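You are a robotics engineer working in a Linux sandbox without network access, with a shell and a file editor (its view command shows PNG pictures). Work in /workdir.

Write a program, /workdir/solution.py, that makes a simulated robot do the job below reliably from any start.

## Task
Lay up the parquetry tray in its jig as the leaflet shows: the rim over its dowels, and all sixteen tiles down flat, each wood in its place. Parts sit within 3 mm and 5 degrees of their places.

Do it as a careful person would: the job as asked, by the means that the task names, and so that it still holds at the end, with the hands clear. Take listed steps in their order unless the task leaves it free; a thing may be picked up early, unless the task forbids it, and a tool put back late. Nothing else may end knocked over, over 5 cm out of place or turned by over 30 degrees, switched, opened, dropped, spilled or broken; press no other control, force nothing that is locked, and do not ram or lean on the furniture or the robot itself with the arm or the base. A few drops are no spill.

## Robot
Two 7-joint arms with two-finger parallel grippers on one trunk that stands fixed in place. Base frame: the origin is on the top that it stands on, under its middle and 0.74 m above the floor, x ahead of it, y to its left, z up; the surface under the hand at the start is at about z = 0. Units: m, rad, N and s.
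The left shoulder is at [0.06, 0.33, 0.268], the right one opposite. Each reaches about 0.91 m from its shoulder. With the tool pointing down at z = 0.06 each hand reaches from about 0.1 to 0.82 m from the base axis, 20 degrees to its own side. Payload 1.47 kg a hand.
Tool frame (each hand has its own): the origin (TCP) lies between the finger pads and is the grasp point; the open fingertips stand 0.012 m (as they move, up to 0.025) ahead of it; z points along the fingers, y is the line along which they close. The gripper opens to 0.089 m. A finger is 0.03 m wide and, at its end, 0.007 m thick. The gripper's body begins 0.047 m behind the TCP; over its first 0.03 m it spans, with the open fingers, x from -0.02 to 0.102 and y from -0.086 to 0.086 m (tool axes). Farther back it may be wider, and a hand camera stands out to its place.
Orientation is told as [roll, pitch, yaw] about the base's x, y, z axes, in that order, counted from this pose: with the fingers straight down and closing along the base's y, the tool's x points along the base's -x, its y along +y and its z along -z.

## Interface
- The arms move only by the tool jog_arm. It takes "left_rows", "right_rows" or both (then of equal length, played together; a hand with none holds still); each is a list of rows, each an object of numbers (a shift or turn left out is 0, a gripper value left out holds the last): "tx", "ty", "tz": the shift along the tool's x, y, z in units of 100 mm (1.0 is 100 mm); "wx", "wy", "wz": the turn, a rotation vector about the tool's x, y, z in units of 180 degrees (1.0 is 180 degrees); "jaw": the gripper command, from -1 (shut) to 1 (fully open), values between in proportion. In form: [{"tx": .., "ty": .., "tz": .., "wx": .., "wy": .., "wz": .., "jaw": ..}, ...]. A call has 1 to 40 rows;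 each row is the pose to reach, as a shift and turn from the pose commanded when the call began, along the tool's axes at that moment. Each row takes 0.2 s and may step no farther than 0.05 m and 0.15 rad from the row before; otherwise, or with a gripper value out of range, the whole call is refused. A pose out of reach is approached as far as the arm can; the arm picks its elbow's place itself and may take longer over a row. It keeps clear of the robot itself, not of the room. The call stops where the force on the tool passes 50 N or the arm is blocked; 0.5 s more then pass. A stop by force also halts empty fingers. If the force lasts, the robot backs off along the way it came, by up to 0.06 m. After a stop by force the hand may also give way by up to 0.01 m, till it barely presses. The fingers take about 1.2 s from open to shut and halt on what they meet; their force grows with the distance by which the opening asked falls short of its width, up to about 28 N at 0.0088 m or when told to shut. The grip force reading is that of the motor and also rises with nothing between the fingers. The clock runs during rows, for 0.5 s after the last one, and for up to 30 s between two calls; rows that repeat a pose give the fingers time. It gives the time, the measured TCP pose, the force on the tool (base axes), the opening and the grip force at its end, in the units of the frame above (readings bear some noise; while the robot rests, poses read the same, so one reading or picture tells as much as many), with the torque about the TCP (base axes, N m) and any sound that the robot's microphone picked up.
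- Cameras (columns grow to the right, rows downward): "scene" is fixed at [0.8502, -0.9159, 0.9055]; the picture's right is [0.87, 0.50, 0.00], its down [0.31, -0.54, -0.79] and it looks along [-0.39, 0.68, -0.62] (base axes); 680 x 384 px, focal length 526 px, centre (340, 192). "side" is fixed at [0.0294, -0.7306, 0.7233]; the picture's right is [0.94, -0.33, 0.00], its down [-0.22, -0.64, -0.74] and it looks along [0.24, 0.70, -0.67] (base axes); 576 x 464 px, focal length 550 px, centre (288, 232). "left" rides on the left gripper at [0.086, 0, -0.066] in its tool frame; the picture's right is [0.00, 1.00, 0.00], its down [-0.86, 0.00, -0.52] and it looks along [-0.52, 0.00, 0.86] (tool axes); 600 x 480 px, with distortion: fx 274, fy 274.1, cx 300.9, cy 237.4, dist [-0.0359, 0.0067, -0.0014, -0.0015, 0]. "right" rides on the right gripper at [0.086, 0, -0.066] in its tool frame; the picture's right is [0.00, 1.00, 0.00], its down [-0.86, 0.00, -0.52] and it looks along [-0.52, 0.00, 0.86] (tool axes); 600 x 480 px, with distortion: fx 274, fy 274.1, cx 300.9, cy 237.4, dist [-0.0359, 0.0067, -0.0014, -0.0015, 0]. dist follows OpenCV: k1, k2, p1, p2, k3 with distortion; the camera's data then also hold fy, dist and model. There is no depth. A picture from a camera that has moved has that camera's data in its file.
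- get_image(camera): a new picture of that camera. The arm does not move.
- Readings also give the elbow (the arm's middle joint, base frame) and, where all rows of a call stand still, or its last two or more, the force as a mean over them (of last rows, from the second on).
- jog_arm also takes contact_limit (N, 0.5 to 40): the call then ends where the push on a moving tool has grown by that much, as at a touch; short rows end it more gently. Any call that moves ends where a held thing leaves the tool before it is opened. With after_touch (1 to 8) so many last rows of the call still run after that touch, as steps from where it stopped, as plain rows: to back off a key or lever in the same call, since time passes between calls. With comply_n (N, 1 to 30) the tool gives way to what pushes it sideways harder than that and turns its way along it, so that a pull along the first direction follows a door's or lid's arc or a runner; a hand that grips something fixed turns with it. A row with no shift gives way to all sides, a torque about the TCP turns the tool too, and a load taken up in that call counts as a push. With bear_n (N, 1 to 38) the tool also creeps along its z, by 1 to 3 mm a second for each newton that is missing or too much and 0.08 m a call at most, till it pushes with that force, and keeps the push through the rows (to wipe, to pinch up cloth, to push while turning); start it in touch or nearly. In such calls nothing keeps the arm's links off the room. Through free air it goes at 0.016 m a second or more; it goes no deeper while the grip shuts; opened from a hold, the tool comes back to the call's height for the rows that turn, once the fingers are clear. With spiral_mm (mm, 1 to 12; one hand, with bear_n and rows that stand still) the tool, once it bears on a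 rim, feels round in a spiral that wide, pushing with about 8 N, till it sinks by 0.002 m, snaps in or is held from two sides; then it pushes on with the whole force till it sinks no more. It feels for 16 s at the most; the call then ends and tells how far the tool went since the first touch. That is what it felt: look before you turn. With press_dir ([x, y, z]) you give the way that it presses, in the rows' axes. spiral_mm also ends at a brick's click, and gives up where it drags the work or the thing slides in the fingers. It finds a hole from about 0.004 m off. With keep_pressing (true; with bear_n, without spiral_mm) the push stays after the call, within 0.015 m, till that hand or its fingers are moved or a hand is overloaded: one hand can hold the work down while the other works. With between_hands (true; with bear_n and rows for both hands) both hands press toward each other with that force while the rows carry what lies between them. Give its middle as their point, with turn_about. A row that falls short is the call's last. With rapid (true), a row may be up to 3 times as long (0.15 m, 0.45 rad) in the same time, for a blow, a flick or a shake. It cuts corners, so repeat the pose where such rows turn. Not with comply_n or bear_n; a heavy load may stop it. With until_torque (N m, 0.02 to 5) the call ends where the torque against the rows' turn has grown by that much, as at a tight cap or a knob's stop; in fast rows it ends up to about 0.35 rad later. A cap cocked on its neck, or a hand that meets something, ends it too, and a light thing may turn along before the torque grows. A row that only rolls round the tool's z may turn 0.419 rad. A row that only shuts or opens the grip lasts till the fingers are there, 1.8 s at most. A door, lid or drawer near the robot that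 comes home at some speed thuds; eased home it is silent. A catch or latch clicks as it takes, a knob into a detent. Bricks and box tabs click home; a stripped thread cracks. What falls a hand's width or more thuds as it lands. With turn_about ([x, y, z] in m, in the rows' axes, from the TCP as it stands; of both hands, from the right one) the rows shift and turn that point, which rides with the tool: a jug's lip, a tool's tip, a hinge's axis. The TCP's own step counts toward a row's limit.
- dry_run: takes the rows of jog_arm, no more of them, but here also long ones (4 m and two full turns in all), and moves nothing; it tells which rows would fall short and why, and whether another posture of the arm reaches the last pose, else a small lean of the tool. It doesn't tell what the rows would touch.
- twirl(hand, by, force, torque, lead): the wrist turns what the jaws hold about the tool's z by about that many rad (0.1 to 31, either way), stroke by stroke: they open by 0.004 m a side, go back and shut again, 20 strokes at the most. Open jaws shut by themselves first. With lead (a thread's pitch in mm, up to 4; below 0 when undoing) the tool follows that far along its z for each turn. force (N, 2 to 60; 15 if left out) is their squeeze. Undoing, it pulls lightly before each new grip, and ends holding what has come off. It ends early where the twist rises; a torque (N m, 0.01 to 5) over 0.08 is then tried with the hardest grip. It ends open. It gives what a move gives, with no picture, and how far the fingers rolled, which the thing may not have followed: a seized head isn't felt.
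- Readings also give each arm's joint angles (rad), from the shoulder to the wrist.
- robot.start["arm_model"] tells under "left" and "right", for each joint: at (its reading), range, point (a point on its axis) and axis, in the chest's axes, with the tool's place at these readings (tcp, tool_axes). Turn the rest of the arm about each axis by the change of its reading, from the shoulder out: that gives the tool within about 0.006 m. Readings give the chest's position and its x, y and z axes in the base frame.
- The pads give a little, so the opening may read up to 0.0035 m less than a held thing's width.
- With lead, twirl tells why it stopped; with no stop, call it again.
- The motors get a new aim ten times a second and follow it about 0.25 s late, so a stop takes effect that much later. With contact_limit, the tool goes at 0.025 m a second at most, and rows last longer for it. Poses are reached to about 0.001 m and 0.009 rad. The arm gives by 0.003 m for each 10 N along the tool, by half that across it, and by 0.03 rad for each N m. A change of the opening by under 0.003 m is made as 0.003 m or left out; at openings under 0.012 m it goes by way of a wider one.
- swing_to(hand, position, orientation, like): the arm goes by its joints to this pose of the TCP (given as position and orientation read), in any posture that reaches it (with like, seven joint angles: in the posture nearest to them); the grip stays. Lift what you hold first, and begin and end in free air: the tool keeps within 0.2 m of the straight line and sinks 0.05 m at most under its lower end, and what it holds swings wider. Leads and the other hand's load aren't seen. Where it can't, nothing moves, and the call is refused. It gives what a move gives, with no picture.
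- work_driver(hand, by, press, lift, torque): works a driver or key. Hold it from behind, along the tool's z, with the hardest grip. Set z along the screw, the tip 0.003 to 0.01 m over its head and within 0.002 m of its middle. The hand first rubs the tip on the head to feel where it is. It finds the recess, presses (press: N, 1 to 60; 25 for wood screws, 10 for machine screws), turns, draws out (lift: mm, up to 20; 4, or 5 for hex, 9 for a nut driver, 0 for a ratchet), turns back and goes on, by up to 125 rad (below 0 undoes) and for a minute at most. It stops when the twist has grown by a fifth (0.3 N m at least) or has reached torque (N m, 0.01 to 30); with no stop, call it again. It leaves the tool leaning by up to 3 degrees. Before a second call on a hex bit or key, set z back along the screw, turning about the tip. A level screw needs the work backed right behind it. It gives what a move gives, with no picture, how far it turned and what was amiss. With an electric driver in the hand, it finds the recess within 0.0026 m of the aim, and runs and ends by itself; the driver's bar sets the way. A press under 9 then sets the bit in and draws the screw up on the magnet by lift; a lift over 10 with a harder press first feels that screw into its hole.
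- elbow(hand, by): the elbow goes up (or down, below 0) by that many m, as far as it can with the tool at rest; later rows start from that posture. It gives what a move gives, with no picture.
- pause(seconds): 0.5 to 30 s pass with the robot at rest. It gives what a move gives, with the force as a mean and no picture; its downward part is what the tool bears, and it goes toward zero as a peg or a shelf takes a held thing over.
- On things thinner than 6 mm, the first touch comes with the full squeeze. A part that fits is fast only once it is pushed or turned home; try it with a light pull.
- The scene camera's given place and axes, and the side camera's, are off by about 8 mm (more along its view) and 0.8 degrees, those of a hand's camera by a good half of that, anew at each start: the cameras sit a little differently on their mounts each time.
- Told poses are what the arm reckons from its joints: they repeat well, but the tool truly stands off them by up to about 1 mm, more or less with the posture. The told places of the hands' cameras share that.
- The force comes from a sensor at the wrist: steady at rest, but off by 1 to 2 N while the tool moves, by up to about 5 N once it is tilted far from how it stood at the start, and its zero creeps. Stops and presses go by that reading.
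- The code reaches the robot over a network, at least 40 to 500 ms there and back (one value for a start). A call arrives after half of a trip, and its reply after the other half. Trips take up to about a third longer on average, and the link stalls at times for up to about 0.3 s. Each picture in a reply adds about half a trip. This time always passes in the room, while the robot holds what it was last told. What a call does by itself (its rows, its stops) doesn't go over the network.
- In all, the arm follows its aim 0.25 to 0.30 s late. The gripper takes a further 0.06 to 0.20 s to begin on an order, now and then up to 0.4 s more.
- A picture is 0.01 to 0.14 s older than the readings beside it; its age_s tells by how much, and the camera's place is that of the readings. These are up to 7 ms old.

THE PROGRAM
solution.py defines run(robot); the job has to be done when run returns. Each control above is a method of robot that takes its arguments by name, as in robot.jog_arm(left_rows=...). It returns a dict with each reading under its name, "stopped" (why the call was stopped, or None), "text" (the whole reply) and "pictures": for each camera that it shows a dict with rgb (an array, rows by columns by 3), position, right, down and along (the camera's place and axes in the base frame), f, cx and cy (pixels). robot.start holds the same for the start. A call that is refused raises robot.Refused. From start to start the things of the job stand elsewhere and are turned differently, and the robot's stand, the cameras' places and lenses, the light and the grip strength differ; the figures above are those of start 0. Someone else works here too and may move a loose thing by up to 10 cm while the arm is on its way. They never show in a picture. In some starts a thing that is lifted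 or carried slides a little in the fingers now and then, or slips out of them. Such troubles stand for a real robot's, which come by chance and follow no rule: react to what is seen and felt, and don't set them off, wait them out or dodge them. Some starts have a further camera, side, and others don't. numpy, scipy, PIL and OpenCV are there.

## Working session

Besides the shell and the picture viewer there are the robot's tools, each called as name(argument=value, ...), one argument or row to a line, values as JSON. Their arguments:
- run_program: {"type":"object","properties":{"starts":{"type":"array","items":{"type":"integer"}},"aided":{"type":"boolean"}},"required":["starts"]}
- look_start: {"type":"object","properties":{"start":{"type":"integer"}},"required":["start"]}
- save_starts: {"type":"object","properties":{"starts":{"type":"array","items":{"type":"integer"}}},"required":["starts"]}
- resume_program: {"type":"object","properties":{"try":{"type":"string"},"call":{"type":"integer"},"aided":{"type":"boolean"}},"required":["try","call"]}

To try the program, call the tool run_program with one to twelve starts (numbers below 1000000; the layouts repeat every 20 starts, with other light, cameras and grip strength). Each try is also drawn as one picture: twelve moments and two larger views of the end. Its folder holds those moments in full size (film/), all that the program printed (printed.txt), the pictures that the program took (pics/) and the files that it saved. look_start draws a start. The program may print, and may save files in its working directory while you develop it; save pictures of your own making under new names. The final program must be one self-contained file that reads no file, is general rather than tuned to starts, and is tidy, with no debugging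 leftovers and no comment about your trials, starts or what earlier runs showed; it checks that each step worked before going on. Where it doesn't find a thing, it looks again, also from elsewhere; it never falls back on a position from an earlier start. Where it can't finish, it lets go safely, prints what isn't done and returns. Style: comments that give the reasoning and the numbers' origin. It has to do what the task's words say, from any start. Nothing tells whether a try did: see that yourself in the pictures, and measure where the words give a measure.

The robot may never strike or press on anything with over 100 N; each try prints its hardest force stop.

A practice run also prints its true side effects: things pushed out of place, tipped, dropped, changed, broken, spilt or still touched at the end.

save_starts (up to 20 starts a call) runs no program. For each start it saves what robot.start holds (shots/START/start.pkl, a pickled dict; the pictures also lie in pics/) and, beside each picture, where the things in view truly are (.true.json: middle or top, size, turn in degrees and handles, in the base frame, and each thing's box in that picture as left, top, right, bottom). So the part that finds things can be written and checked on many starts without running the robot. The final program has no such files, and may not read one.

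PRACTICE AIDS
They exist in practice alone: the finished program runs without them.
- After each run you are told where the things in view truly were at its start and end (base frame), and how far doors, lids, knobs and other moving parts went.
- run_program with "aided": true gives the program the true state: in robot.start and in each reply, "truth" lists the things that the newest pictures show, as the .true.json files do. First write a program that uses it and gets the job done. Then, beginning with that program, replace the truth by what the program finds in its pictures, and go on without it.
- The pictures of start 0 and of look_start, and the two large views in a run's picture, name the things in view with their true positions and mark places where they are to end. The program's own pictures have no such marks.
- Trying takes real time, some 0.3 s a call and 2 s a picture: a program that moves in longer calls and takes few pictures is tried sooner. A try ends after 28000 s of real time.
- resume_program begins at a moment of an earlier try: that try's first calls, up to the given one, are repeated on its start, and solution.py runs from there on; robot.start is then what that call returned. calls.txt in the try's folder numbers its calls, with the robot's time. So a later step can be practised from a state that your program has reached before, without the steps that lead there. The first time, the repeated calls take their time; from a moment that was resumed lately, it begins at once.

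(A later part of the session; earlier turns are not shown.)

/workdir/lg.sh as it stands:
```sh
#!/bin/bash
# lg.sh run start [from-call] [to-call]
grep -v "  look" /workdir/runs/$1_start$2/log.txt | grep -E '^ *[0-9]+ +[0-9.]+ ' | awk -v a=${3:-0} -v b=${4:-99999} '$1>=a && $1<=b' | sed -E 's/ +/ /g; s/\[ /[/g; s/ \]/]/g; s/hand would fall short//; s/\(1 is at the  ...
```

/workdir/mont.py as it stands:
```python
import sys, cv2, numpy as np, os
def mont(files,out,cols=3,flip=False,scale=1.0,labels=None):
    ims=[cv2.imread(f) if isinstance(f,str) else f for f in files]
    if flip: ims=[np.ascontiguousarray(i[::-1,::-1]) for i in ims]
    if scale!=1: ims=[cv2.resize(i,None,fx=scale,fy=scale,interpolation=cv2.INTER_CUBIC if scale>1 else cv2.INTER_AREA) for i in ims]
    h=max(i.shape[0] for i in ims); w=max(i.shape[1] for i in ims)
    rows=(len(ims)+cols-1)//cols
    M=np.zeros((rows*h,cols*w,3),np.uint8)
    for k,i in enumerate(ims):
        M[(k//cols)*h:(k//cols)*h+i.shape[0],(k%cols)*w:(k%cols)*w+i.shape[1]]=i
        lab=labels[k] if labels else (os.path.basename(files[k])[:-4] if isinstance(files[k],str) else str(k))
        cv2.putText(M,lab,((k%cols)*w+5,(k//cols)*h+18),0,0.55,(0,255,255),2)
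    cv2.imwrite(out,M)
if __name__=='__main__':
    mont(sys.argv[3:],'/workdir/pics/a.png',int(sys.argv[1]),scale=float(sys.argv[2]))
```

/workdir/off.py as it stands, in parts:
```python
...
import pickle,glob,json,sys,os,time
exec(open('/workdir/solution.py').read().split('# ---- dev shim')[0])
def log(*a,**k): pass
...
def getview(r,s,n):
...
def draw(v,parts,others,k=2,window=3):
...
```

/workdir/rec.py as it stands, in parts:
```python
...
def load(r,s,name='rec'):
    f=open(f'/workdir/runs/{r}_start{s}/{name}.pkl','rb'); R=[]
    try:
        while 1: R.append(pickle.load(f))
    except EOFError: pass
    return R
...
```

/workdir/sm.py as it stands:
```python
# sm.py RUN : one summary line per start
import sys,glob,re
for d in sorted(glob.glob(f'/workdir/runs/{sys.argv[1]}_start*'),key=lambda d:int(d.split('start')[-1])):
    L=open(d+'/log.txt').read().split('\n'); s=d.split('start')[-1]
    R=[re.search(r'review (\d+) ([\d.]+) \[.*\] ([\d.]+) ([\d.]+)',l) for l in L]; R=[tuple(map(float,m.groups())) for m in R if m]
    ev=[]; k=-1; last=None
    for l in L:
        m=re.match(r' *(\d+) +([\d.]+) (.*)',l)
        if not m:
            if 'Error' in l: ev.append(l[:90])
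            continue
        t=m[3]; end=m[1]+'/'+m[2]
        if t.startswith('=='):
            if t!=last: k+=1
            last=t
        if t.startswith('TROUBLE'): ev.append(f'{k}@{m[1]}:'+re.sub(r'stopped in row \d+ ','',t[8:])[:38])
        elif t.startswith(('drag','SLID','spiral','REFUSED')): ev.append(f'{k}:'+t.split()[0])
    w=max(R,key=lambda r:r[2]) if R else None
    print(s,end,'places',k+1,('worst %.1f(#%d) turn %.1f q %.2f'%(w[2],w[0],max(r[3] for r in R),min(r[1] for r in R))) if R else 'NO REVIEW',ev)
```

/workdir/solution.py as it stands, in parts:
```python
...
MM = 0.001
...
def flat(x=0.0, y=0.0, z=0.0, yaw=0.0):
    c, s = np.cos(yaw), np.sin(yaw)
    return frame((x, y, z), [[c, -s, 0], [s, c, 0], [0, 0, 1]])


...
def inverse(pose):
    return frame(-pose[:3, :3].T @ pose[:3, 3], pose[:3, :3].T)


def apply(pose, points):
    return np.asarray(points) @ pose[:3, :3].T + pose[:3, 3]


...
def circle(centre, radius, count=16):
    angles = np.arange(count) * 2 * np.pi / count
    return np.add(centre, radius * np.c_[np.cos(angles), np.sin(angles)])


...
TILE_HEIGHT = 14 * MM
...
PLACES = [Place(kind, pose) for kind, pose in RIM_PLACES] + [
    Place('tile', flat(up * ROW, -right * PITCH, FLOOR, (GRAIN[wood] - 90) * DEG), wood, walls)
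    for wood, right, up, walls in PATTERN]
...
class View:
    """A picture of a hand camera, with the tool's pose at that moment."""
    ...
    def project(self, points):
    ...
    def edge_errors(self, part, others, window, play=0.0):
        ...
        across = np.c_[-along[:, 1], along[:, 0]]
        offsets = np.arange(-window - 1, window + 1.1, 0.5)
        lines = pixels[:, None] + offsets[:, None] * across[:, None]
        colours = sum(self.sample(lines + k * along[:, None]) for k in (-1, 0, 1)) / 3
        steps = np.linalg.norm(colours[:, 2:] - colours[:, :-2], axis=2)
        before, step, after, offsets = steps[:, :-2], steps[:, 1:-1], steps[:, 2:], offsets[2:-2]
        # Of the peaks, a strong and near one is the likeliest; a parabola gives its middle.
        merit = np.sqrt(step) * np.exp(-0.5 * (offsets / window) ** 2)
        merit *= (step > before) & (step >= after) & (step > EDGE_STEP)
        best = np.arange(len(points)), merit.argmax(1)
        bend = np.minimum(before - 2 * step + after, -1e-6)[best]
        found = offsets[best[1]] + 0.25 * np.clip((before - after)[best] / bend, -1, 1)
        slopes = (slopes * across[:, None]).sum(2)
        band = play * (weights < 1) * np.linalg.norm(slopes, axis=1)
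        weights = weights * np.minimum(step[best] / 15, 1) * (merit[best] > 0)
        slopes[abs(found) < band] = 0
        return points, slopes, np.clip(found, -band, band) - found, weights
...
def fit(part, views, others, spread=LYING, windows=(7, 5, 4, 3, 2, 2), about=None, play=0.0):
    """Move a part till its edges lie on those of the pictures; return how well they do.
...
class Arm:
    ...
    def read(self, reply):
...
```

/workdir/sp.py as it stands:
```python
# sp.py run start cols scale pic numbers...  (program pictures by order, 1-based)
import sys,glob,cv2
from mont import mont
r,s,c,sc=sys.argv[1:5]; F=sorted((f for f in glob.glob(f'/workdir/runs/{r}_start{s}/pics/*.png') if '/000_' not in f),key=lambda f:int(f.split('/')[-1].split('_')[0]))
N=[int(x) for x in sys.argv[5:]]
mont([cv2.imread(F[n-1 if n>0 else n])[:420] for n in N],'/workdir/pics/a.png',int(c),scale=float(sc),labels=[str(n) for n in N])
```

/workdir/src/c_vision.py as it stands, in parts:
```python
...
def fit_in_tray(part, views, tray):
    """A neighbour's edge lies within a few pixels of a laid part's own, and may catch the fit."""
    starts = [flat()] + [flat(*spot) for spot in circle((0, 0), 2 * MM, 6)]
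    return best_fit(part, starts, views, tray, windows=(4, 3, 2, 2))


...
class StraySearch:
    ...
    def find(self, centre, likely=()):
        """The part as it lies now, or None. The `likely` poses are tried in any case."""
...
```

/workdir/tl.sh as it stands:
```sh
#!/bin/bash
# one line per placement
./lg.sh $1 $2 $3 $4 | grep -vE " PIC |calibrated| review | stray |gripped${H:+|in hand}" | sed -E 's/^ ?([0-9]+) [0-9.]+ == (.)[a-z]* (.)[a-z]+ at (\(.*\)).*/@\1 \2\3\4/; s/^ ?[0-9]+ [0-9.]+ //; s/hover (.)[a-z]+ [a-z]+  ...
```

```bash
cd /workdir; python3 sm.py 017 | cut -c1-700; for s in 6 10 11 14 18 23; do ./lg.sh 017 $s >/dev/null; grep TRUE runs/017_start$s/log.txt | python3 -c "
import sys,re
for l in sys.stdin:
    m=re.findall(r'(\d+):\S+\(([\d.]+)\)',l); w=max(m,key=lambda x:float(x[1])) if m else None; print($s,l.split()[3],len(m),w,end=' | ')
print()"; done; H=1 ./tl.sh 017 14 | cut -c1-330
```

```text
6 586/1129.9 places 20 worst 3.0(#10) turn 1.1 q 0.78 ['3:spiral', '5:SLID', '7:SLID', '8@191:it slipped out of the fingers', '8@211:it slipped out of the fingers', '8:SLID', '14@355:it slipped out of the fingers', '19:SLID']
10 660/1283.0 places 20 worst 3.4(#10) turn 1.1 q 0.82 ['1@66:it slipped out of the fingers', '1:SLID', '1:spiral', '2@121:the hand met something on its way down', '3:spiral', '5:SLID', '8@251:it slipped out of the fingers', '11@315:it slipped out of the fingers', '13@372:it slipped out of the fingers', '16:SLID', '19@515:the right arm fell short', '19@531:the right arm fell short', '19@549:the right arm fell short', '19@568:the right arm fell short', '19:SLID']
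11 456/725.7 places 20 worst 3.2(#16) turn 1.7 q 0.76 ['3:spiral']
14 770/1267.4 places 20 worst 2.8(#10) turn 2.1 q 0.80 ['-1@22:the right arm fell short', '0@72:the hand met something on its way down', '2:spiral', '3:spiral', '5@165:it slipped out of the fingers', '5@195:the hand met something on its way down', '5:drag', '6:SLID', '6@261:it does not sit in the fingers as it s', '6@262:it slipped out of the fingers', '6:drag', '8@362:the hand met something on its way down', '8@382:the tile is not to be seen in its plac', '8:drag', '8@444:the hand met something on its way down', '9:SLID', '13@548:it slipped out of the fingers']
18 523/815.2 places 20 worst 2.0(#4) turn 1.5 q 0.82 ['1:spiral', '2:spiral', '9:SLID', '9:spiral', '18:drag']
23 529/888.8 places 20 worst 2.1(#19) turn 1.3 q 0.82 ['2:spiral', '8:SLID', '14:SLID', '18:drag', '18@386:the right arm fell short', '18:drag', '18:SLID']
6 before 16 ('3', '2.0') | 6 after 16 ('10', '1.5') | 
10 before 16 ('10', '2.8') | 10 after 16 ('10', '1.5') | 
11 before 16 ('10', '1.5') | 11 after 16 ('11', '1.6') | 
14 before 16 ('3', '2.0') | 14 after 16 ('10', '1.6') | 
18 before 16 ('3', '2.0') | 18 after 16 ('11', '1.6') | 
23 before 16 ('10', '2.0') | 23 after 16 ('11', '1.6') | 
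TROUBLE the right arm fell short loose cccceemmmmmmrrwwwwww (array([0.49, 0.3]), -2)
68 or(96, 0) l[414 331]T0 TROUBLE the hand met something on its way down hunt oak rail [414.5 331.23] (array([454.64, 373.63, 0.01]), -92, 0)
85 or(96, 0) l[454 373]T0 dT0.03 S 0.93 [-0.15 -0.36 1.19]
98 or(-96, 0) l[424 145]T30 dT-0.01 S 0.93 [-0.17 0.24 -1.11]
112 oe(0, 146) l[204 773]T0 dT24.81 spiral [-0.92 0.17 -0.59] [-4.5 5.4 8.1] S 0.94 [-0.22 1.72 9.16]
127 oe(0, -146) l[327 -267]T0 dT26.03 STOP it sank and bears agai spiral [1.39 -1.02 -0.07] [0.1 0.4 0.2] S 0.90 [0.09 1.43 14.76]
140 mt(-65, 62) afar 15.00 l[336 583]T25 dF-0.72 pT1.92 S 0.60 [-0.74 2.73] -0.19
159 mt(-22, 88) afar 39.00 l[415 491]T0 STOP the held thing left th TROUBLE it slipped out of the fingers hunt maple tile [277.26 310.19] (array([271.1 , 317.54, 18.85]), -116, 0)
177 mt(-22, 88) afar 39.00 pF4.99 S 0.54 [-2.17 4.92] 4.02 pF5.44 S 0.58 [-1.38 -5.65] -2.72 TROUBLE the hand met something on its way down hunt maple tile [237.04 331.75] (array([238.61, 313.6 , 18.07]), 81, 3)
207 mt(-22, 88) afar 39.00 drag [238.61 313.6 18.07] [35.36 -35.36 0.] t0.86 hunt maple tile [238.61 313.6] (array([274.24, 279.04, 18.28]), -100, 1) detour [410. 480. 0.] 0.00 l[273 278]T0 l[410 479]T0 l[411 479]T0 dF0.29 pT2.76 S 1.00 [-0.35 1.96] -0.02
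254 wt(22, 88) l[256 -83]T0 SLID 0.58 [0.27 0.88 14.81] TROUBLE it does not sit in the fingers as it should STOP the held thing left th TROUBLE it slipped out of the fingers hunt walnut tile [293.51 320.84] (array([280.79, 330.46, 19.8]), -60, 1)
275 wt(22, 88) drag [280.79 330.46 19.8] [35.36 -35.36 0.] t-0.81 hunt walnut tile [280.79 330.46] (array([317.31, 295.28, 19.68]), 120, 1) detour [410. 480. 0.] 10.00 l[317 295]T10 l[410 480]T0 l[410 479]T0 dF-0.21 cT3:4.0 cT3:3.9 S 0.98 [-1.11 1.04] 0.42
319 wt(65, 62) l[414 -84]T0 cT3:3.5 dF0.19 pT3.71 S 1.00 [0.84 1.75] 0.82
340 mt(-65, 12) afar 39.00 l[336 8]T0 dF-0.11 pT3.50 S 0.61 [1.81 3.77] -2.97 TROUBLE the hand met something on its way down hunt maple tile [196.9 266.19] (array([207.02, 270.6 , 18.54]), -122, 1)
374 mt(-65, 12) afar 39.00 pT2.35 S 0.50 [2.27 0.] -0.31 None TROUBLE the tile is not to be seen in its place hunt maple tile [197.36 262.42] (array([193.36, 262.45, 18.72]), 61, 1)
394 mt(-65, 12) afar 39.00 drag [193.36 262.45 18.72] [46.19 -19.13 0.] t0.53 hunt maple tile [193.36 262.45] (array([236.63, 244.92, 18.57]), 63, 2) detour [250. -40. 0.] 10.00 l[236 245]T10 l[250 -39]T0 l[250 -39]T0 dF-0.31 pT4.16 S 0.54 [1.94 4.31] -2.52 TROUBLE the hand met something on its way down hunt maple tile [197.04 2
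458 mt(-65, 12) afar 39.00 pT1.28 S 0.92 [-3.3 0.99] -0.00 t0.17
470 ct(0, 50) l[254 35]T0 SLID 0.87 [2.11 -1.46 -71.28] dF0.3 cT3:1.4 cT7:0.2 S 0.59 [1.51 -3.46] 0.51 pT2.60 S 1.00 [-1.12 1.78] -0.72
493 wt(-22, 12) l[434 625]T0 dF-0.31 cT3:4.9 cT3:2.7 S 0.88 [-0.96 1.5] 1.48
508 mt(22, 12) l[335 -84]T0 dF0.39 cF3:5.0 cT7:9.7 S 0.94 [-1.76 0.82] -0.62
523 wt(65, 12) l[336 491]T0 cT3:4.6 dF0.99 cT3:4.2 cT0:1.3 S 0.90 [0.26 0.86] 0.77
541 ct(43, -25) l[247 615]T0 STOP the held thing left th TROUBLE it slipped out of the fingers hunt cherry tile [350.6 413.46] (array([340.22, 471. , -0.48]), 33, 2)
560 ct(43, -25) l[414 7]T0 dF-0.41 cF3:5.2 cT7:9.3 S 1.00 [-1.09 2.41] 0.08
578 ct(-43, -25) l[340 470]T0 dF0.19 cT3:5.5 cF7:9.5 S 0.94 [-0.67 2.18] -1.12
594 wt(-65, -62) l[143 615]T0 cT3:2.8 dF0.59 pT3.00 S 0.83 [-1.76 -0.19] -0.29
616 mt(65, -62) l[256 484]T0 cT3:4.0 dF0.19 pT3.64 S 1.00 [1.68 0.09] 1.06
639 ct(0, -100) r[88 -98]T0 dF0.19 pT3.51 S 1.00 [3.16 -0.75] -0.27 pT0.92 S 1.00 [-0.56 -1.93] 0.07
669 mt(-22, -62) l[116 34]T0 dF0.29 cT0:1.1 cT0:-0.0 S 1.00 [-1.22 -0.64] 0.62 t0.20
690 wt(22, -62) detour [210. 560. 0.] 30.00 l[101 463]T30 l[210 561]T0 dF-0.11 S 1 [-0. 0.] 0.00 t0.00 TRUE before 0:0.1,0.0(0.1) 1:-0.2,-1.0(1.0) 2:0.0,0.0(0.0) 3:0.0,-2.0(2.0) 4:-0.0,0.5(0.5) 5:-0.3,-0.5(0.6) 6:-0.7,0.5(0.8) 7:-1.0,0.5(1.1 SNUG pT0.09 pT0.31 pT0.44 pT0.29 pT0.36 pT0.62 TRUE after 0:0.1,0.0(0.1) 1:0.8,0.0(0.8) 
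```

```bash
cd /workdir && ./lg.sh 017 10 495 600 | grep -vE "PIC|stray" | cut -c1-170; ./lg.sh 017 23 360 430 | grep -vE "PIC|stray" | cut -c1-170; cat rec.py | head -30
```

```text
 496 915.6 in hand 0.88 0.67 [-0.45 0.38 -1.03]
 498 918.8 down False [-0.1 -0.35 -0.21] [0.9 0.3 0.7]
 499 920.3 close True 0.00 0.64 [1.3 0.4 0.7]
 500 921.7 close True 0.00 0.26 [1. 1. 0.4]
 503 924.9 tile seen 1.00 [-0.7 -0.51] 0.02 maple
 506 930.1 touch 0.10 [0.9 -0.2 1.5]
 506 930.1 == walnut tile at (22, -62) mm in the jig
 515 954.6 TROUBLE the right arm fell short
 526 984.1 hunt walnut tile [199.74 274.02] (array([200.07, 274.08, 0.91]), 100, 3)
 526 984.1 == walnut tile at (22, -62) mm in the jig
 531 1006.3 TROUBLE the right arm fell short
 543 1037.8 hunt walnut tile [199.87 274.51] (array([200.14, 273.85, 0.14]), 100, 1)
 543 1037.8 == walnut tile at (22, -62) mm in the jig
 549 1063.0 TROUBLE the right arm fell short
 562 1095.0 hunt walnut tile [200.16 273.82] (array([199.95, 273.85, 0.8]), -80, 3)
 562 1095.0 == walnut tile at (22, -62) mm in the jig
 568 1118.8 TROUBLE the right arm fell short
 582 1151.5 hunt walnut tile [199.95 274.2] (array([200.36, 273.97, 1.43]), 100, 5)
 582 1151.5 == walnut tile at (22, -62) mm in the jig
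 582 1151.5 detour [330. 240. 0.] 25.00
 585 1162.2 hover left walnut [200.03 273.58] True [0.08 0.85 0.53 11.38 7.85 -5.57] 56.80 25.00
 588 1167.1 gripped 43.20 [1. 0. 1.1]
 591 1170.8 in hand 0.67 0.88 [-0.28 0.6 -0.97]
 591 1170.8 SLID 0.63 [-0.45 0.99 0.04]
 597 1179.0 hover left walnut [329.61 239.78] True [-0.32 0.31 0. -0. -0. -2.56] 56.80 0.00
 600 1183.8 gripped 42.90 [0.6 -0.2 0.8]
 361 604.2 gripped 42.90 [0. 0.2 1.2]
 364 608.3 in hand 0.93 0.41 [-0.28 0.14 6.78]
 366 611.1 down False [-0.24 0.44 0.29] [0.6 0.4 0.6]
 372 619.9 pushed True 3.11 [-0.3 2. 0.8]
 375 622.4 tile seen 1.00 [3.16 -0.68] -0.48 cherry
 380 630.0 pushed True 0.96 [0.5 1.1 0.6]
 384 633.6 tile seen 1.00 [-0.47 -1.73] -0.25 cherry
 384 633.6 == maple tile at (-22, -62) mm in the jig
 384 633.6 drag [163.29 -326.29 0.] [50. 0. 0.]
 386 637.4 TROUBLE the right arm fell short
 397 660.3 hunt maple tile [163.29 -326.29] (array([162.74, -326.74, -0.42]), 93, 2)
 397 660.3 == maple tile at (-22, -62) mm in the jig
 397 660.3 drag [163.26 -326.86 -0.] [46.19 -19.13 0.]
 401 672.9 touch 0.37 [0.4 -1.7 -0.1]
 411 696.8 hunt maple tile [163.26 -326.86] (array([207.61, -343.71, 1.95]), -85, 1)
 411 696.8 detour [330. -360. 0.] 35.00
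 413 707.0 hover right maple [206.68 -343.87] True [0.41 -0.51 -0.29 3.07 0. 4.38] 57.60 35.00
 416 711.4 gripped 42.90 [-0.7 -0.6 1.7]
 418 715.7 in hand 0.36 3.66 [-1.27 -0.2 73.8]
 418 715.7 SLID 0.31 [-7.08 2.26 144.43]
 424 724.6 hover right maple [330.06 -360.2] True [0.15 0.15 0. 0. 0. -3141.23] 57.90 0.00
 426 725.9 hover right maple [330.3 -359.77] True [-0.01 -0.5 0. 0. -0. -0.61] 57.90 0.00
 429 730.2 gripped 42.90 [0.5 0. 1.3]
import pickle,sys
def load(r,s,name='rec'):
    f=open(f'/workdir/runs/{r}_start{s}/{name}.pkl','rb'); R=[]
    try:
        while 1: R.append(pickle.load(f))
    except EOFError: pass
    return R
if __name__=='__main__':
    R=load(sys.argv[1],sys.argv[2])
    for i in range(int(sys.argv[3]),min(int(sys.argv[4])+1,len(R))):
        n,kw,rep=R[i]; h='left' if 'left_rows' in kw or kw.get('hand')=='left' else 'right'
        if n in('dry_run','get_image') or isinstance(rep,str): print(i,n,rep if isinstance(rep,str) else rep['text'][:100] if n=='dry_run' else ''); continue
        rows=kw.get(h+'_rows',[{}])
        print(i,n,h,len(rows),{k:round(v,3) for k,v in rows[-1].items() if abs(v)>2e-3},{k:v for k,v in kw.items() if 'rows' not in k and k!='press_dir'},rep[h+'_position'],rep[h+'_ft_force'],rep[h+'_finger_gap'],(rep['stopped'] or '')[:70], rep[h+'_joint angles'] if len(sys.argv)>5 else '')
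```

```bash
cd /workdir && cat > r2.py <<'E'
import sys,numpy as np
from rec import load
R=load(sys.argv[1],sys.argv[2])
for i in range(int(sys.argv[3]),int(sys.argv[4])+1):
    n,kw,rep=R[i]; h='left' if 'left_rows' in kw or kw.get('hand')=='left' else 'right'
    if n=='get_image' or isinstance(rep,str): print(i,n); continue
    t=rep['text']; k=t.find('time_s')
    print(i,n,h[0],len(kw.get(h+'_rows',[])),np.round(rep[h+'_position'],3),np.round(rep[h+'_orientation'],2),np.round(rep[h+'_joint angles'],2),'|',t[:k].replace('\n',' ')[:170] if len(sys.argv)>5 and ('reach' in t or 'short' in t or 'clear' in t) else '')
E
python3 r2.py 017 10 507 515 t;  python3 r2.py 017 23 384 387 t; python3 r2.py 017 14 17 22 t
```

```text
507 jog_arm l 26 [0.184 0.736 0.302] [-0.    0.   -1.92] [-0.16 -0.35 -0.95  2.02 -0.3   1.34  0.2 ] | 
508 elbow l 0 [0.184 0.736 0.302] [-0.    0.   -1.92] [-0.35 -0.29 -0.82  2.02 -0.22  1.32  0.13] | 
509 jog_arm l 1 [0.18  0.736 0.304] [ 0.01 -0.   -1.92] [-0.35 -0.29 -0.83  2.01 -0.21  1.34  0.12] | 
510 jog_arm l 3 [0.059 0.749 0.331] [ 0.    0.   -1.57] [-0.52 -0.36 -0.88  1.96 -0.28  1.42  0.24] | 
511 elbow l 0 [0.059 0.75  0.33 ] [-0.    0.   -1.57] [-0.7  -0.29 -0.75  1.96 -0.2   1.4   0.17] | 
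512 swing_to l 0 [0.06 0.75 0.33] [-0.    0.   -1.57] [-1.64 -0.2   0.06  1.97  0.01  1.38 -0.01] | 
513 jog_arm r 33 [0.197 0.231 0.095] [0.   0.   2.26] [-1.02 -0.79  2.13  1.7   0.75  1.08  1.75] | 
514 elbow r 0 [0.197 0.231 0.096] [0.   0.   2.26] [-1.36 -0.57  2.61  1.74  0.35  0.93  1.99] | 
515 jog_arm r 1 [0.198 0.232 0.095] [0.   0.   2.26] [-1.36 -0.58  2.61  1.73  0.35  0.93  1.99] | 
384 get_image
385 jog_arm r 7 [ 0.171 -0.325  0.095] [ 0.01 -0.59  3.13] [ 0.09 -0.51 -0.08  2.94 -0.02  1.31  0.06] | 
386 jog_arm r 1 [ 0.172 -0.324  0.095] [ 0.01 -0.59  3.13] [ 0.1  -0.51 -0.08  2.93 -0.02  1.31  0.06] | 
387 jog_arm r 18 [ 0.06  -0.748  0.33 ] [0.   0.   1.57] [-0.66 -0.31 -0.78  1.96 -0.22  1.4   0.19] | 
17 get_image
18 jog_arm r 8 [ 0.272 -0.118  0.371] [-0.    0.35 -2.36] [-0.31 -1.16  0.5   2.38  0.71  1.58 -0.71] | 
19 elbow r 0 [ 0.272 -0.118  0.37 ] [-0.    0.35 -2.36] [ 0.75 -0.9   0.02  2.45  0.02  1.25 -0.02] | 
20 get_image
21 jog_arm r 12 [0.232 0.258 0.176] [-0.01  0.    2.73] [ 0.98  0.56  0.4   1.48 -0.24  1.15  1.83] | 
22 jog_arm r 1 [0.231 0.259 0.176] [-0.01  0.    2.74] [ 0.98  0.56  0.4   1.48 -0.24  1.15  1.83] | 
```

```bash
cd /workdir && python3 - <<'E'
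from rec import load
for s,i in (('14',22),('23',386),('10',515)):
    n,kw,rep=load('017',s)[i]; print({k:round(v,3) for k,v in list(kw.values())[0][-1].items()}, rep['left_position'],rep['left_elbow'], rep['right_elbow']); print([l for l in rep['text'].split('\n') if not l.startswith(('left_','right_','chest','time'))])
E
```

```text
{'tx': -0.091, 'ty': -0.087, 'tz': 0.058, 'wx': -0.002, 'wy': -0.002, 'wz': 0.012, 'jaw': 1.0} [0.06, 0.7496, 0.3301] [0.0631, 0.3231, 0.5661] [0.151, -0.1559, 0.4908]
['right hand out of reach, approached as far as the arm can: row 1 (row 1: the arm would meet the other arm; short by 0.013 m and 0.035 rad)', "right joints allow a turn about the tool's z of: [1.396, -0.698]"]
{'tx': -0.035, 'ty': 0.017, 'tz': 0.024, 'wx': 0.001, 'wy': -0.006, 'wz': -0.003, 'jaw': -1.0} [0.06, 0.7502, 0.3298] [0.064, 0.322, 0.566] [-0.036, -0.3429, 0.5491]
["right hand out of reach, approached as far as the arm can: row 1 (row 1: the arm would meet the robot's body; short by 0.005 m and 0.017 rad)", "right joints allow a turn about the tool's z of: [3.316, -4.363]"]
{'tx': -0.205, 'ty': -0.291, 'tz': 0.005, 'wx': -0.0, 'wy': -0.0, 'wz': -0.0, 'jaw': 0.285} [0.0598, 0.7497, 0.33] [0.0639, 0.322, 0.5661] [0.0449, -0.1312, 0.4889]
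['right hand out of reach, approached as far as the arm can: row 1 (row 1: the arm would meet the other arm; short by 0.034 m and 0.0 rad)', "right joints allow a turn about the tool's z of: [1.222, -0.349]"]
```

```bash
cd /workdir && ./lg.sh 017 14 140 470 | grep -B1 "tile seen" | grep -v "^--" | cut -c1-80 | paste - - ; python3 sp.py 017 14 3 0.75 $(./lg.sh 017 14 140 470 | grep -B1 "tile seen" | grep PIC | awk '{print $NF}' | sed -n '1,3p;7,9p' | paste -sd' ')
```

```text
 159 301.3 PIC 37	 159 301.3 tile seen 0.60 [-0.74 2.73] -0.19 maple
 185 351.2 PIC 42	 185 351.2 tile seen 0.54 [-2.17 4.92] 4.02 maple
 192 358.2 PIC 43	 192 358.2 tile seen 0.58 [-1.38 -5.65] -2.72 maple
 254 462.4 PIC 55	 254 462.4 tile seen 1.00 [-0.35 1.96] -0.02 maple
 319 574.4 PIC 69	 319 574.4 tile seen 0.98 [-1.11 1.04] 0.42 walnut
 340 602.4 PIC 72	 340 602.4 tile seen 1.00 [0.84 1.75] 0.82 walnut
 359 631.8 PIC 75	 359 631.8 tile seen 0.61 [1.81 3.77] -2.97 maple
 382 675.7 PIC 79	 382 675.7 tile seen 0.50 [2.27 0.] -0.31 None
 441 780.3 PIC 91	 441 780.3 tile seen 0.54 [1.94 4.31] -2.52 maple
 466 826.3 PIC 95	 466 826.3 tile seen 0.92 [-3.3 0.99] -0.00 maple
```

View /workdir/pics/a.png

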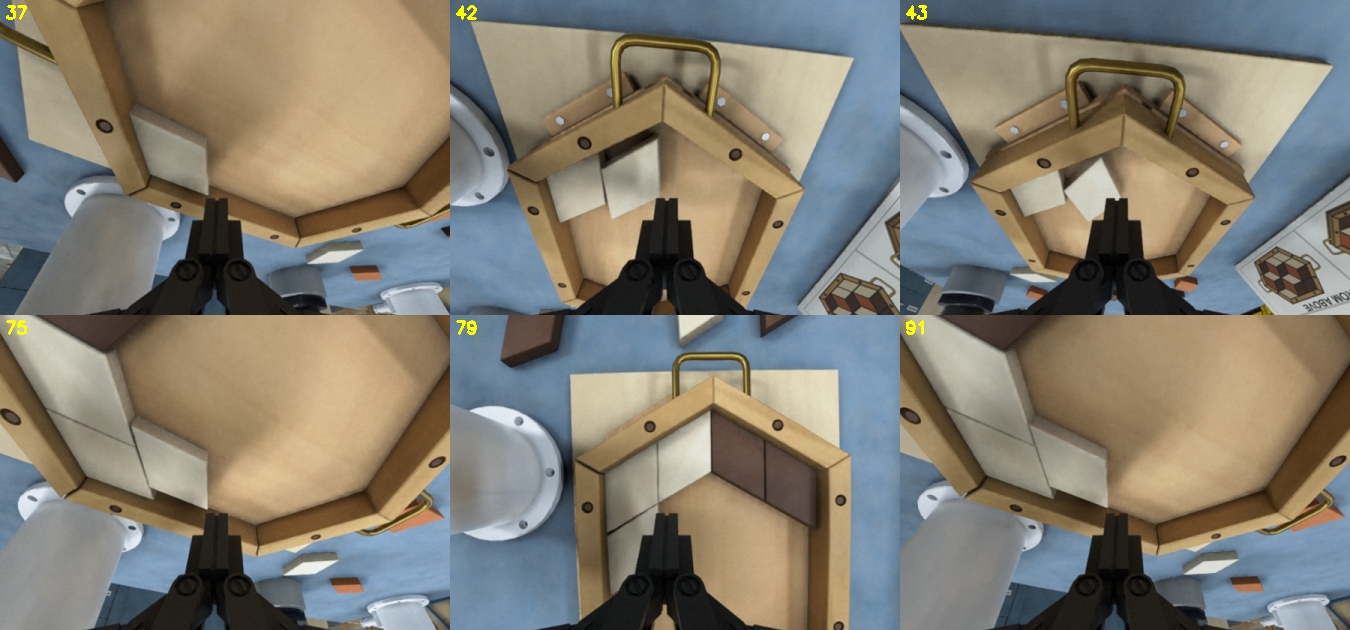

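```bash
cd /workdir && cat > t16.py <<'E'
from off import *
import re
src=open('/workdir/solution.py').read().split('# ---- dev shim')[0]
def variant(k):
    s=src.replace("merit *= (step > before)","""inward = self.project(apply(part.pose, (0, 0, TILE_HEIGHT))) - pixels
        rising = (colours[:, 3:-1] - colours[:, 1:-3]).sum(2) * (across * inward).sum(1, keepdims=True)
        merit *= np.where(rising > 0, 1, %s)
        merit *= (step > before)"""%k)
    g={'log':log}; exec(s,g); return g
G={k:variant(k) for k in (1,0.5,0.25)}
res={}
for s in ('6','10','11','14','18','23'):
    L=[l for l in open(f'runs/017_start{s}/log.txt') if 'TRUE' in l]; sn=load('017',s,'snap')
    for l in L:
        n=int(l.split()[0]); idx=[i+1 for i,x in enumerate(sn) if x['n']<=n][-3:]
        T={int(k):np.array([float(a),float(b)]) for k,a,b in re.findall(r'(\d+):([-\d.]+),([-\d.]+)\(',l)}
        V=[getview('017',s,i) for i in idx]; j=V[-1][0]; views=[v for _,v in V]
        for k,g in G.items():
            View.edge_errors=g['View'].edge_errors
            for i in T:
                if i<4: continue
                tray=j.tray(); t=tray[i]; p=PLACES[i]; F=[]; p0=t.pose
                for st in [flat()]+[flat(*sp) for sp in circle((0,0),2*MM,6)]:
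                    t.pose=p0@st; q=fit(t,views,tray,windows=(4,3,2,2)); F.append((q,(inverse(j.jig.pose)@t.pose-p.pose)[:2,3]/MM))
                for name,f in (('single',F[0]),('best',max(F,key=lambda f:f[0])),('first',next((f for f in F if f[0]>0.85),max(F,key=lambda f:f[0])))):
                    res.setdefault((k,name),[]).append((np.linalg.norm(f[1]-T[i]),f[0],np.linalg.norm(f[1])))
for k,v in res.items():
    v=np.array(v); print(k,len(v),'err mean %.2f p95 %.2f max %.2f'%(v[:,0].mean(),np.percentile(v[:,0],95),v[:,0].max()),'q min %.2f p5 %.2f'%(v[:,1].min(),np.percentile(v[:,1],5)),'maxoff %.1f'%v[:,2].max())
E
time python3 t16.py
```

```text
(1, 'single') 144 err mean 0.90 p95 2.44 max 4.04 q min 0.56 p5 0.68 maxoff 2.8
(1, 'best') 144 err mean 0.78 p95 1.54 max 1.92 q min 0.76 p5 0.83 maxoff 3.5
(1, 'first') 144 err mean 0.80 p95 1.77 max 2.48 q min 0.76 p5 0.83 maxoff 3.5
(0.5, 'single') 144 err mean 0.81 p95 1.69 max 2.58 q min 0.65 p5 0.80 maxoff 3.0
(0.5, 'best') 144 err mean 0.78 p95 1.57 max 2.68 q min 0.74 p5 0.87 maxoff 3.8
(0.5, 'first') 144 err mean 0.81 p95 1.66 max 2.68 q min 0.74 p5 0.86 maxoff 3.0
(0.25, 'single') 144 err mean 0.83 p95 1.91 max 3.35 q min 0.60 p5 0.80 maxoff 3.7
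(0.25, 'best') 144 err mean 0.81 p95 1.69 max 2.73 q min 0.64 p5 0.85 maxoff 3.7
(0.25, 'first') 144 err mean 0.85 p95 1.95 max 3.35 q min 0.64 p5 0.84 maxoff 3.7
real	1m13.135s
user	1m12.678s
sys	0m0.135s
```

```bash
cd /workdir && for s in 10 11 14; do ./lg.sh 017 $s | grep review | tail -20 | sed -E 's/.*review ([0-9]+) ([0-9.]+) (\[[^]]*\]).*/\1\3/' | paste -sd' '; grep "TRUE after" runs/017_start$s/log.txt | sed -E 's/\([0-9.]+\)//g' | cut -c23-; done; cat > t17.py <<'E'
from off import *
s=sys.argv[1]; V=[getview('017',s,i) for i in (-3,-2,-1)]; j=V[-1][0]; views=[v for _,v in V]; tray=j.tray()
for t in tray: fit_in_tray(t,views,tray)
cv2.imwrite('pics/a.png',np.hstack([draw(v,tray,tray,k=2,window=2)[:700,250:950] for v in views[:2]]))
E
python3 t17.py 11
```

```text
0[-0.4 0.52] 1[-0.24 0.47] 2[0.12 -0.24] 3[-0.5 0.6] 4[-0.91 0.63] 5[0.12 0.8] 6[-0.82 0.18] 7[0.16 -1.1] 8[-0.07 1.57] 9[-0.45 0.98] 10[-1.04 2.07] 11[-0.19 1.06] 12[-0.72 0.37] 13[-0.81 1.49] 14[-0.32 1.55] 15[0.25 -0.42] 16[-0.08 0.52] 17[-1.06 0.44] 18[-0.32 0.18] 19[-1.05 -0.17]
 0:-0.8,0.0 1:-0.2,1.0 2:0.0,0.0 3:0.0,0.0 4:-0.0,0.5 5:-0.3,0.5 6:-0.7,0.5 7:-1.0,0.5 8:-0.0,0.5 10:-0.3,1.5 11:0.3,1.5 12:-1.0,0.5 15:-0.0,0.5 16:0.0,0.5 18:-0.3,0.5 19:-0.7,0.5
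0[0. 0.24] 1[0.25 -0.1] 2[-0.58 -0.17] 3[-0.02 0.36] 4[-0.53 -0.91] 5[-0.08 0.2] 6[-0.83 -0.24] 7[-0.18 -1.08] 8[-0.04 -0.06] 9[-0.32 0.66] 10[-0.58 1.32] 11[0.21 1.15] 12[-0.62 0.28] 13[-0.66 1.43] 14[1.88 0.01] 15[0.46 -0.11] 16[0.12 0.03] 17[-0.29 0.32] 18[0.04 -0.07] 19[-0.77 0.03]
 0:-0.8,0.0 1:-0.2,0.0 2:0.0,0.0 3:0.0,0.0 4:-0.0,-0.5 5:-0.3,0.5 6:-0.7,0.5 7:-1.0,0.5 8:-0.0,0.5 10:-0.3,1.5 11:-0.7,1.5 12:-1.0,0.5 15:-0.0,0.5 16:0.0,0.5 18:-0.3,0.5 19:-0.7,0.5
0[0.01 0.97] 1[0.49 0.49] 2[-0.71 0.36] 3[0.12 0.72] 4[0.27 -0.05] 5[-0.55 -0.08] 6[-1.18 0.41] 7[-0.34 -0.23] 8[0.73 1.22] 9[0.34 0.94] 10[0.29 0.27] 11[0.15 1.46] 12[-0.72 0.78] 13[-0.47 1.7] 14[-0.17 1.73] 15[0.92 1.25] 16[0.15 0.74] 17[-0.47 0.59] 18[0.02 0.25] 19[0.91 -0.25]
 0:0.1,0.0 1:0.8,0.0 2:0.0,0.0 3:0.0,0.0 4:-0.0,0.5 5:-0.3,0.5 6:-0.7,0.5 7:-1.0,0.5 8:-0.0,0.5 10:0.7,1.5 11:0.3,1.5 12:0.0,1.5 15:-0.0,0.5 16:0.0,0.5 18:-0.3,0.5 19:0.3,0.5
```

View /workdir/pics/a.png

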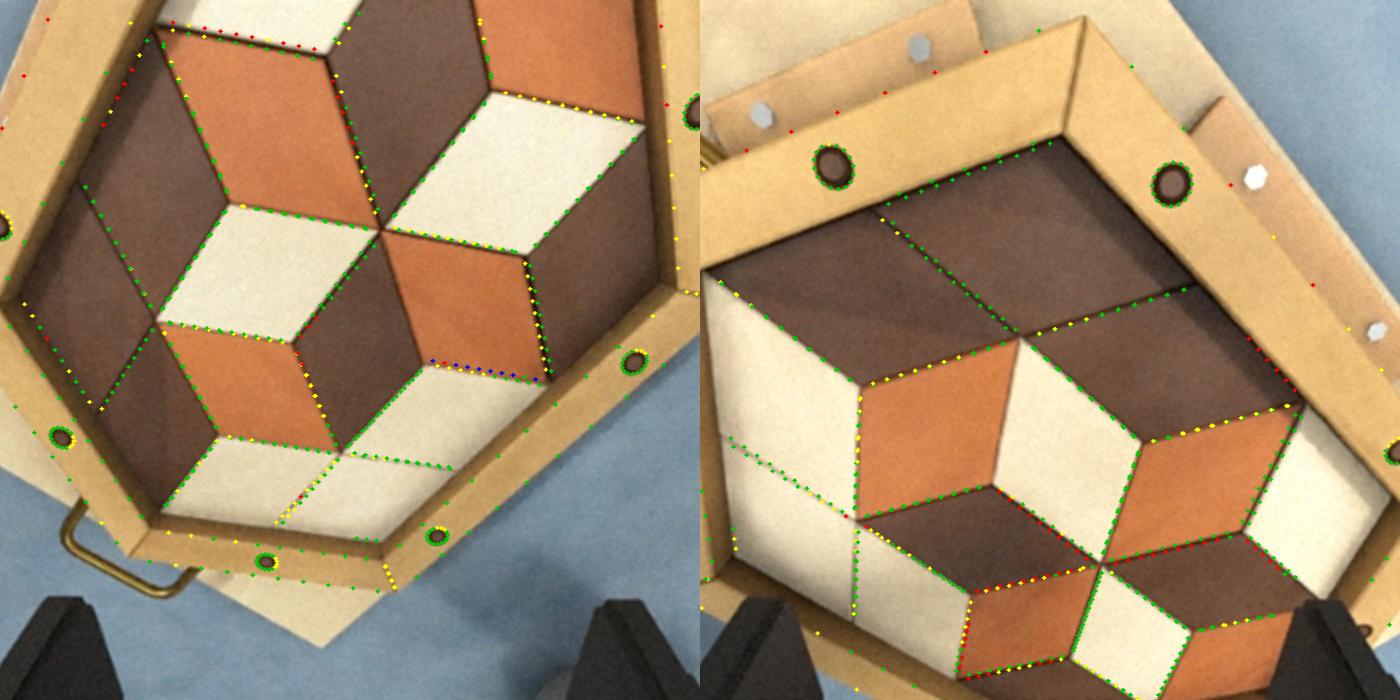

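```bash
cd /workdir && for d in runs/016_* runs/017_*; do awk -v d=${d#runs/} '/PIC/{p=$NF} /hover/{w=$5; l=$NF} /in hand/{q=$5; s=$6; if (q<0.75) printf "%s pic%s %s L%s q%s s%s | ", d,p,w,l,q,s}' $d/log.txt; done; echo; grep -h SLID runs/017_*/log.txt | sed -E 's/ +/ /g' | cut -d' ' -f5- | paste -sd'|'; python3 sp.py 017 14 2 1 $(./lg.sh 017 14 255 262 | grep PIC | awk '{print $NF}')
```

```text
016_start7 pic54 maple L0.00 q0.70 s0.98 | 016_start8 pic14 rail L0.00 q0.73 s3.31 | 017_start10 pic108 walnut L25.00 q0.67 s0.88 | 017_start14 pic57 walnut L0.00 q0.63 s1.72 | 017_start23 pic77 maple L35.00 q0.36 s3.66 | 
0.86 [ -0.43 -0.6 -14.09]|0.91 [ 0.78 2.04 -67.51]|0.98 [ 2.3 1.79 -99.77]|0.63 [-0.45 0.99 0.04]|0.58 [ 0.27 0.88 14.81]|0.87 [ 2.11 -1.46 -71.28]|0.82 [ 3.28 -4.02 -72.12]|0.93 [-1.1 0.12 53.32]|0.98 [ 0.75 3.58 -29.19]|0.31 [ -7.08 2.26 144.43]|0.95 [-0.74 -0.25 63.6 ]|0.91 [ 0.77 1.82 -65.02]|0.79 [ 1.54 1.72 11.34]|1.00 [-2.16 1.12 76.95]
```

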